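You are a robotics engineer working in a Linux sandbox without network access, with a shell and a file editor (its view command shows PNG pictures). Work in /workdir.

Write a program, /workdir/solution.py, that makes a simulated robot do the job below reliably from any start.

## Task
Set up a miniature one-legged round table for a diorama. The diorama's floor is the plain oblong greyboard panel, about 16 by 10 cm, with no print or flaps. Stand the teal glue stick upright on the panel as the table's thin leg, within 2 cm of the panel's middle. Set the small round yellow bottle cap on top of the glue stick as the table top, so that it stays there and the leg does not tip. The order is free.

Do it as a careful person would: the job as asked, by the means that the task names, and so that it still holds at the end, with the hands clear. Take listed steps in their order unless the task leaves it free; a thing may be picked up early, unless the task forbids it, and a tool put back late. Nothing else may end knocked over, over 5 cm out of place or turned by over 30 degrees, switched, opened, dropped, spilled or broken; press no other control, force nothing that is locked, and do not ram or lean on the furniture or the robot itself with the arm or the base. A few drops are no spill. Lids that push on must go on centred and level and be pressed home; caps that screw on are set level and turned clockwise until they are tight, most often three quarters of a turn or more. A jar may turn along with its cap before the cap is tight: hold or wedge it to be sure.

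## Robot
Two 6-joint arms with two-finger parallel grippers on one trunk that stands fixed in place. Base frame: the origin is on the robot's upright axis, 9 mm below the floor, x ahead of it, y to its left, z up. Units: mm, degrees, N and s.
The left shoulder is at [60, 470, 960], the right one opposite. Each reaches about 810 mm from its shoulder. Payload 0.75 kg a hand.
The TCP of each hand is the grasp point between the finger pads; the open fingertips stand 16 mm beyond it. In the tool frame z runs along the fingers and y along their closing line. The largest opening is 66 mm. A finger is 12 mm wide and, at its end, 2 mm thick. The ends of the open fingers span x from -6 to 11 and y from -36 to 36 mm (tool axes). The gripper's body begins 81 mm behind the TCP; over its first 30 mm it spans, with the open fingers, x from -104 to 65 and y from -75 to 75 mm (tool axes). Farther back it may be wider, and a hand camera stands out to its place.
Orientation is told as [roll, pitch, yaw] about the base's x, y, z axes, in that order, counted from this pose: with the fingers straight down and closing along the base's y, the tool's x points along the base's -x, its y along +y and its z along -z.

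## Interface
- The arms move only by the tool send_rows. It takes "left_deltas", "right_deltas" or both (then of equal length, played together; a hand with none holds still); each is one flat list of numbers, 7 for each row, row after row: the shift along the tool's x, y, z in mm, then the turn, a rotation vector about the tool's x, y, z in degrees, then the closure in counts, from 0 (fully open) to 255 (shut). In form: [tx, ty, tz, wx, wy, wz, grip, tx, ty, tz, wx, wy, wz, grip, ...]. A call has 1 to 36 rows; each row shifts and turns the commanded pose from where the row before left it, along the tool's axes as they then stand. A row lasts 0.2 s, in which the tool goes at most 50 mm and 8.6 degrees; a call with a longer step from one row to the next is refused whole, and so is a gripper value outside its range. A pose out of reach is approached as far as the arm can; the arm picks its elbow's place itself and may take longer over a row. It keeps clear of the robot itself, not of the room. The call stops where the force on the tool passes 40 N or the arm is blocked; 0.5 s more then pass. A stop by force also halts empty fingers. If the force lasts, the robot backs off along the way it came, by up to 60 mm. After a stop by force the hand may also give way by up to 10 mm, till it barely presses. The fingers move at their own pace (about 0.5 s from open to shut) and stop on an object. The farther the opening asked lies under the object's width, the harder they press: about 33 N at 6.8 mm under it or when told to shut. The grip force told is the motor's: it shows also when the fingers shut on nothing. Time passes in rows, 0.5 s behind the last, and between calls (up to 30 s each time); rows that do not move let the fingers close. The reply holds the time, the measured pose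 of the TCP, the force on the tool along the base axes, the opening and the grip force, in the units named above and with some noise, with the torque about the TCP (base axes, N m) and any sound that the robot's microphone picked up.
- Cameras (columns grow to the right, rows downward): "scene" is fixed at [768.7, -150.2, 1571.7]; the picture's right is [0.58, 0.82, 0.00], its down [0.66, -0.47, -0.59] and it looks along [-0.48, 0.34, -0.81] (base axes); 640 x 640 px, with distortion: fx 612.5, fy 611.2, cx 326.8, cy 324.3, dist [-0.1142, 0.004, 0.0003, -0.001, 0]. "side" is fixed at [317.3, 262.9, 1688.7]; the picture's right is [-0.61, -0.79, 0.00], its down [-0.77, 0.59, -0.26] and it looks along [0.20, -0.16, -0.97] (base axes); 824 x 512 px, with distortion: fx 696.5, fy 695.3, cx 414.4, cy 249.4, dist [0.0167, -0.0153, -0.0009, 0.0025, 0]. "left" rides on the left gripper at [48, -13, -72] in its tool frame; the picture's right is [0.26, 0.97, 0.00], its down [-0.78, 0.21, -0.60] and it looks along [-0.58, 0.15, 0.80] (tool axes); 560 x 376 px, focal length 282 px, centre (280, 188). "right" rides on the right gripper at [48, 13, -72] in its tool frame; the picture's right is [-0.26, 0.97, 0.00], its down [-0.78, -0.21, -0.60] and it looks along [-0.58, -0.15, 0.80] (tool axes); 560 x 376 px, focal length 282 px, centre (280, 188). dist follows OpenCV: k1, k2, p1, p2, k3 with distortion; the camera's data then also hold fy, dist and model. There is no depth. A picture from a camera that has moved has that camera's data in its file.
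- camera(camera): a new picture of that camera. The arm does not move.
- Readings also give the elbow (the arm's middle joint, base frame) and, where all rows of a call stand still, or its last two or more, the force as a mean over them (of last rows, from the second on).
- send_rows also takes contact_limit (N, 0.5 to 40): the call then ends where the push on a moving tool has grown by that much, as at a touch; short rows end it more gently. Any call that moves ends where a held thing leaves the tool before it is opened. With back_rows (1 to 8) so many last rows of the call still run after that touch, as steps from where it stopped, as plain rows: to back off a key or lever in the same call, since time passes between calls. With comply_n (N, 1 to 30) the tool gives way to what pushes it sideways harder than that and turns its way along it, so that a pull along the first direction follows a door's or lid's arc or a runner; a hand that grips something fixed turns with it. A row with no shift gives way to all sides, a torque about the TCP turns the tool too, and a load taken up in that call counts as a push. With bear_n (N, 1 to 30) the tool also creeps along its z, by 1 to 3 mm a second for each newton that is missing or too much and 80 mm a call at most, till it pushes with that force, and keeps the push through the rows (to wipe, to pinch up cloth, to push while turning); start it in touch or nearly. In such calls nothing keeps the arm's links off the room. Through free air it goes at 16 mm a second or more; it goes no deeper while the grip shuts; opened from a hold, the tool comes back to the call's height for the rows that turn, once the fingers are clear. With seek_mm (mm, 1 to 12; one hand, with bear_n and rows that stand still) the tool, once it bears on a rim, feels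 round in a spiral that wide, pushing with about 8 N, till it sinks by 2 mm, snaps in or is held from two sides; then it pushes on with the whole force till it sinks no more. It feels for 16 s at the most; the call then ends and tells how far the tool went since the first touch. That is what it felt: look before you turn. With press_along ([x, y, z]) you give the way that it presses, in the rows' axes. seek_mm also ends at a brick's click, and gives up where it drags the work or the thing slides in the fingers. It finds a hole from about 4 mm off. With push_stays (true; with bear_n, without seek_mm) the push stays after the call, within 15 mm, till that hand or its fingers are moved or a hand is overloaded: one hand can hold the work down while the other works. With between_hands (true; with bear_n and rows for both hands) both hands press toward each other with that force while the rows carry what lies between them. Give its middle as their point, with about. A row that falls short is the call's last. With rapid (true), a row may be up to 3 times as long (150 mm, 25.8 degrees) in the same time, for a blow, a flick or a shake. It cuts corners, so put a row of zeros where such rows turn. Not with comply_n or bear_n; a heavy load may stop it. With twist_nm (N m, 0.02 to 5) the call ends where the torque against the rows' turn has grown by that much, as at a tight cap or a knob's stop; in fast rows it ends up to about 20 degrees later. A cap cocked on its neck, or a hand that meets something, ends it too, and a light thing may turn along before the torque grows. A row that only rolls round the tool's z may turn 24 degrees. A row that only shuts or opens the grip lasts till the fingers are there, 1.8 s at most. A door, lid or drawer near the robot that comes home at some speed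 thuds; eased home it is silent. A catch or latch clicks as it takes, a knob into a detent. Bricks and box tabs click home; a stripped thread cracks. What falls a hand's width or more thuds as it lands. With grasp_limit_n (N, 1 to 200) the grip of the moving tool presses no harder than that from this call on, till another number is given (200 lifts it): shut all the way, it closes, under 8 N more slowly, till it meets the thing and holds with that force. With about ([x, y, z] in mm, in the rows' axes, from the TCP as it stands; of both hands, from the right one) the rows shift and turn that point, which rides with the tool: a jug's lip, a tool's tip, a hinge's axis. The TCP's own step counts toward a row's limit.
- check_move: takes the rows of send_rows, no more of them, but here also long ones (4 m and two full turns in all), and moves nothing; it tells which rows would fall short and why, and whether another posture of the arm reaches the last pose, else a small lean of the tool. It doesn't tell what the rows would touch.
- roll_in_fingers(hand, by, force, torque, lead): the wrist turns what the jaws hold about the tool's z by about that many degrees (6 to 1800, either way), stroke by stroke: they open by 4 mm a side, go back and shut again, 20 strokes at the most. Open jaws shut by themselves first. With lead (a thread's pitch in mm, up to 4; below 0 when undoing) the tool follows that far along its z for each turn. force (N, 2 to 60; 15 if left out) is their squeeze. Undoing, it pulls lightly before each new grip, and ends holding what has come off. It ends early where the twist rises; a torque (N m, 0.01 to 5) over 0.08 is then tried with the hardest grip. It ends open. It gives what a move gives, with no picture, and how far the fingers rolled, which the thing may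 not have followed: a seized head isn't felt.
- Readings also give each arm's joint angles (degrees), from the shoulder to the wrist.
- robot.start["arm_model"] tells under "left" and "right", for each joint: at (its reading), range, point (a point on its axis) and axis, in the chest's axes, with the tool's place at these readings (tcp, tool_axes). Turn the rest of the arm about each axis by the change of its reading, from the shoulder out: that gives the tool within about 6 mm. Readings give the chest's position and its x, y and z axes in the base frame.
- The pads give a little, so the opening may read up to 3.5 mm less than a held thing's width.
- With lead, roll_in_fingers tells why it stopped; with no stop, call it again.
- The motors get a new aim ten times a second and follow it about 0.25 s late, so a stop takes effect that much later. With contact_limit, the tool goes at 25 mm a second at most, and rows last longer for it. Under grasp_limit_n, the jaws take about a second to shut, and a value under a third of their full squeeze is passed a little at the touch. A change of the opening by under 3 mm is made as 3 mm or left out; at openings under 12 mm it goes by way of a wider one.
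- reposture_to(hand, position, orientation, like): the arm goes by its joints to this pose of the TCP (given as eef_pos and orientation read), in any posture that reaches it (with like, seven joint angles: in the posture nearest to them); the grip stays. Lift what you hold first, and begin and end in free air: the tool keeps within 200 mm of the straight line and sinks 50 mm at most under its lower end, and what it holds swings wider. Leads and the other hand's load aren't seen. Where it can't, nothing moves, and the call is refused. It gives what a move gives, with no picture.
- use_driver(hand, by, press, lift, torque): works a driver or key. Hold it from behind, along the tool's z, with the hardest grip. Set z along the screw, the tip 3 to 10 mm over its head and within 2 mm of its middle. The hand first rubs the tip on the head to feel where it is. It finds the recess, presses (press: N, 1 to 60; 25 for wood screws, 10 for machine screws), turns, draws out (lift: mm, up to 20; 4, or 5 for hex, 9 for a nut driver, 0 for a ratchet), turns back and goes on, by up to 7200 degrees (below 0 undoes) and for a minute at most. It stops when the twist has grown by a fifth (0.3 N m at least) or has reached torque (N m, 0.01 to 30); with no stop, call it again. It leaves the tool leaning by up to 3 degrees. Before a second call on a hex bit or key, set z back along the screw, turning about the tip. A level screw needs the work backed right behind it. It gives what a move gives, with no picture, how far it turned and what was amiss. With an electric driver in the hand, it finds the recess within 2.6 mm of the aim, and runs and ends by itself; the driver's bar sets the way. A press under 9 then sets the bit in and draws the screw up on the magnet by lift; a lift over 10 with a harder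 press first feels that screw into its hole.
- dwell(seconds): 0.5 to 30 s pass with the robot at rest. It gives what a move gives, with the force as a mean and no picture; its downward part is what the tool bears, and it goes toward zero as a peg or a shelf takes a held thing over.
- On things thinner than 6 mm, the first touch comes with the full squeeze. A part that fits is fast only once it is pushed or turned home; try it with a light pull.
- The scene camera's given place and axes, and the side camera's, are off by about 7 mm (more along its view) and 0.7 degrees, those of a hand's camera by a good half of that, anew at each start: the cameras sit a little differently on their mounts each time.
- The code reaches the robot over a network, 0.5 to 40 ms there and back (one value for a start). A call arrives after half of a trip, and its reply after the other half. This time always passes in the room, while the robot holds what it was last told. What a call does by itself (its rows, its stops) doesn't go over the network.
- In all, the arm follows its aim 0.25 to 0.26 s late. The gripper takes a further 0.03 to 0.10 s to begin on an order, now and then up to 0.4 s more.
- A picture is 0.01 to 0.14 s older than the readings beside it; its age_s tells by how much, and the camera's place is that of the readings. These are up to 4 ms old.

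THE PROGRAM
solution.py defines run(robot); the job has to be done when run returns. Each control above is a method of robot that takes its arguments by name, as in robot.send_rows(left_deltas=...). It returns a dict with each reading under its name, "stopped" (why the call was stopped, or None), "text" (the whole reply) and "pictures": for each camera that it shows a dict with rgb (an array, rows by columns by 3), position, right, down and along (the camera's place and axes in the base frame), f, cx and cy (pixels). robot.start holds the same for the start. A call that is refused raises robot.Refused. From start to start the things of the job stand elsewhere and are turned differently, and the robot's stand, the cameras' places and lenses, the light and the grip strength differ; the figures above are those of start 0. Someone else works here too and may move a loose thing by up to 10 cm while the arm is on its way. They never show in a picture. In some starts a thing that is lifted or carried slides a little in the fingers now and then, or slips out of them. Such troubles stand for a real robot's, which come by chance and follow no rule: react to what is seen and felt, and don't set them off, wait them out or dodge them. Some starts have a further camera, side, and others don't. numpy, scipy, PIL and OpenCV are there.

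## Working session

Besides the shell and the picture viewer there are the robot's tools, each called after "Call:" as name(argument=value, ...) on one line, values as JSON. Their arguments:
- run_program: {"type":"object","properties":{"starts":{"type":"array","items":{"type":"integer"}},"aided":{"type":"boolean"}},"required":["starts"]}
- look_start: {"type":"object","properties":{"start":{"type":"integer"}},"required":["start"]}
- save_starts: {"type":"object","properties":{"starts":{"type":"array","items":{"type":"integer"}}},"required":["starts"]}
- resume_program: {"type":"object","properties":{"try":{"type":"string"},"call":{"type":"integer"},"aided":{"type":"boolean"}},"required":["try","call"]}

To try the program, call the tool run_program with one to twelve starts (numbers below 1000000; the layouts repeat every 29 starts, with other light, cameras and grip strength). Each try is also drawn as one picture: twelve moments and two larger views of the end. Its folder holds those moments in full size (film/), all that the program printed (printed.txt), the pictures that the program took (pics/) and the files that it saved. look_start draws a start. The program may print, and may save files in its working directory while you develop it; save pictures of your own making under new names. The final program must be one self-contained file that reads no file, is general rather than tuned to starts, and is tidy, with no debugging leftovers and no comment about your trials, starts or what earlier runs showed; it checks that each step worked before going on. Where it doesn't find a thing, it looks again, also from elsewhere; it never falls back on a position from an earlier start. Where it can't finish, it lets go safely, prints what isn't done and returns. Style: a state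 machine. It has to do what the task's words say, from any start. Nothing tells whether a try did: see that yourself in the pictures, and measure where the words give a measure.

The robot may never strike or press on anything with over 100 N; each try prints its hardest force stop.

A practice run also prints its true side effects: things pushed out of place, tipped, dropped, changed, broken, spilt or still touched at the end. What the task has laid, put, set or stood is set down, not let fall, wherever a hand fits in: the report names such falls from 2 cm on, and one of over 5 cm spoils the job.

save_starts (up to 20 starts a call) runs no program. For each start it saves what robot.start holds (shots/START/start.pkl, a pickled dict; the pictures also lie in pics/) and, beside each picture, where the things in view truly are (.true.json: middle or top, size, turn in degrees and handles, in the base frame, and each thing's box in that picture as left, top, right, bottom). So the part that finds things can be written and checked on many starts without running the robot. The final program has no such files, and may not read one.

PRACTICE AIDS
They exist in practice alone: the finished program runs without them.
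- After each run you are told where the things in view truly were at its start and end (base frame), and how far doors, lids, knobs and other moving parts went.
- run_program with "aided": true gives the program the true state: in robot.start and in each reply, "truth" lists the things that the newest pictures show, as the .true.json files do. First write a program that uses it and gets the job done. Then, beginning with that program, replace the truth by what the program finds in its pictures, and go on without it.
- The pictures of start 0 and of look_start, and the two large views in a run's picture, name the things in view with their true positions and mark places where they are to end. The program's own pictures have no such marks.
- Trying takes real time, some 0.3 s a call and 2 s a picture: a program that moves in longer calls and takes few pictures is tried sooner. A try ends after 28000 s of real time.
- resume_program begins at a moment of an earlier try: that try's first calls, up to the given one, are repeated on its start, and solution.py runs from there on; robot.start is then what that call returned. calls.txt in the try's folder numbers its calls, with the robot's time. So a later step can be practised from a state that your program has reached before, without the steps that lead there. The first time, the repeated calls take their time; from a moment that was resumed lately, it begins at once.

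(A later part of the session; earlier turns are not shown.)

View /workdir/runs/041_start863057/film.png

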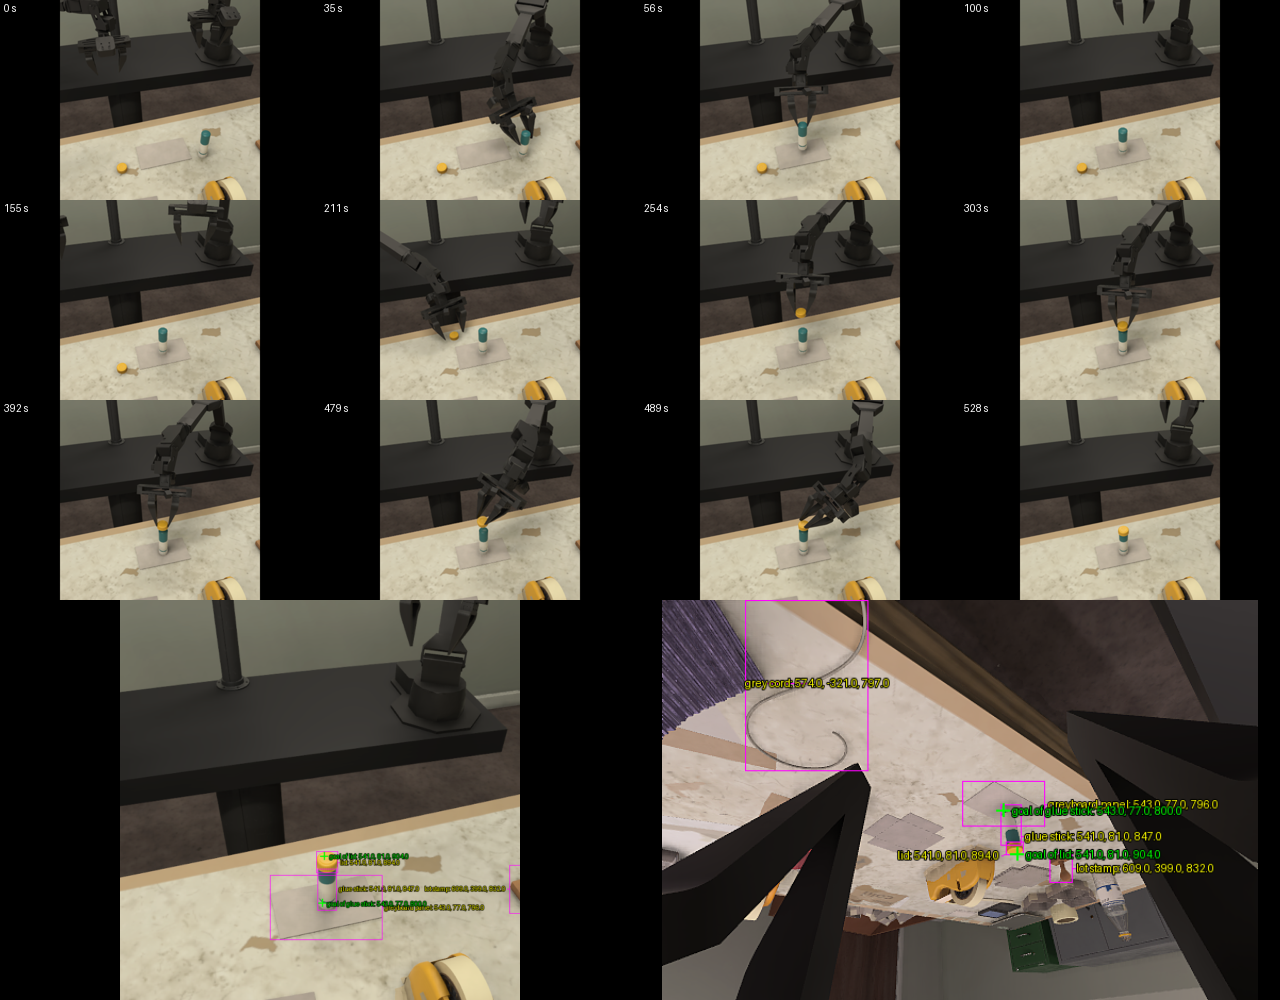

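View /workdir/runs/041_start807707/film.png

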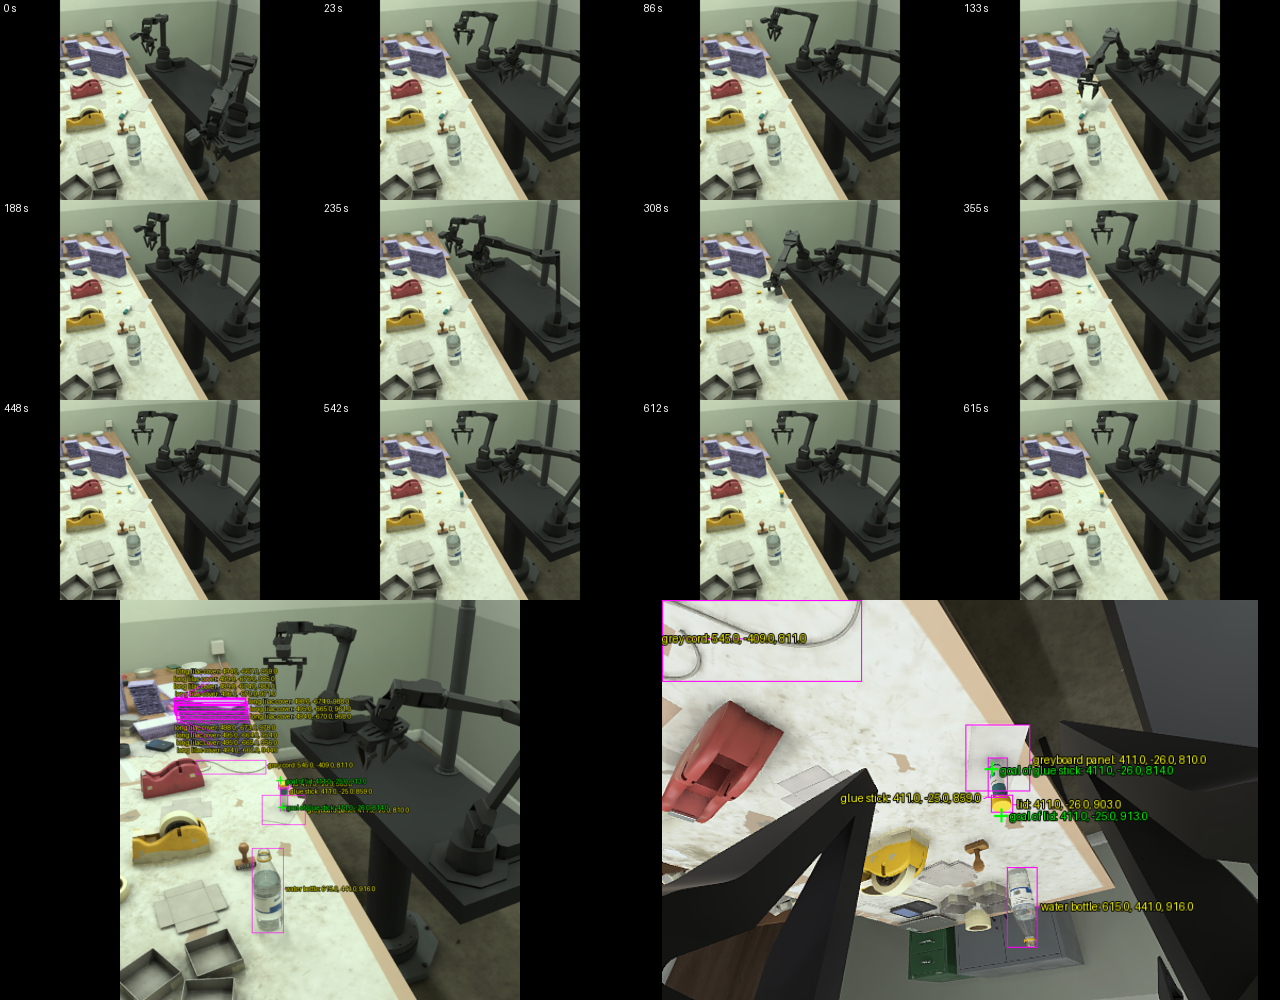

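View /workdir/runs/041_start517380/film.png

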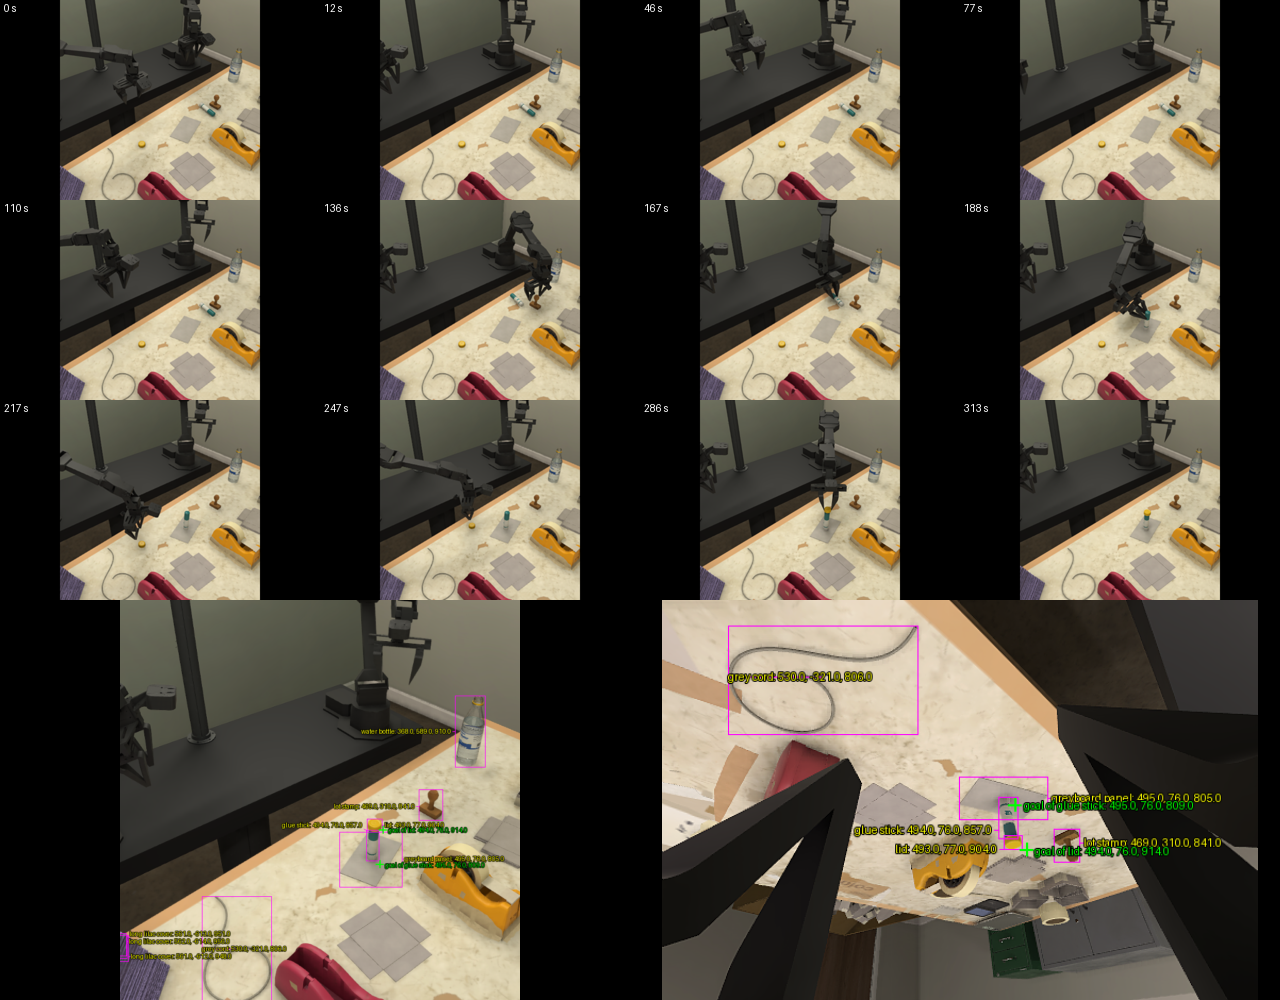

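```bash
cd /workdir && cmp solution.py bak/final3.py && echo unchanged && python -c "import ast;ast.parse(open('solution.py').read());print('parses')" && grep -nE "^(import|from) " solution.py; echo ---; grep -nE "\bopen\(|imwrite|imread|pickle|np\.load|np\.save|truth|DEBUG|TODO|sleep" solution.py; echo ---; grep -n "print(" solution.py; echo ---; cat runs/040_*/printed.txt runs/041_*/printed.txt | cut -c1-60 | sed 's/[0-9]\+/N/g' | sort | uniq -c
```

```text
unchanged
parses
9:import contextlib
10:import itertools
11:from dataclasses import dataclass, replace
12:from enum import Enum, auto
13:from functools import cached_property
14:from operator import itemgetter
16:import cv2
17:import numpy as np
18:from scipy import ndimage
19:from scipy.optimize import least_squares
20:from scipy.spatial.transform import Rotation
21:from scipy.stats import siegelslopes
---
---
1411:                print("Setback in %s: %s" % (state.name, trouble))
1560:            print("Done: the stick stands %.0f mm from the panel's middle with the cap on top." % off_middle)
1723:        print("Not done: %s." % self.left_to_do)
---
     24 Done: the stick stands N mm from the panel's middle with the
      2 Setback in APPROACH: the glue stick is not seen where it was
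      2 Setback in CARRY: the left arm was stopped (stopped in row N
      1 Setback in GRASP: the right arm was stopped (stopped in row 
```

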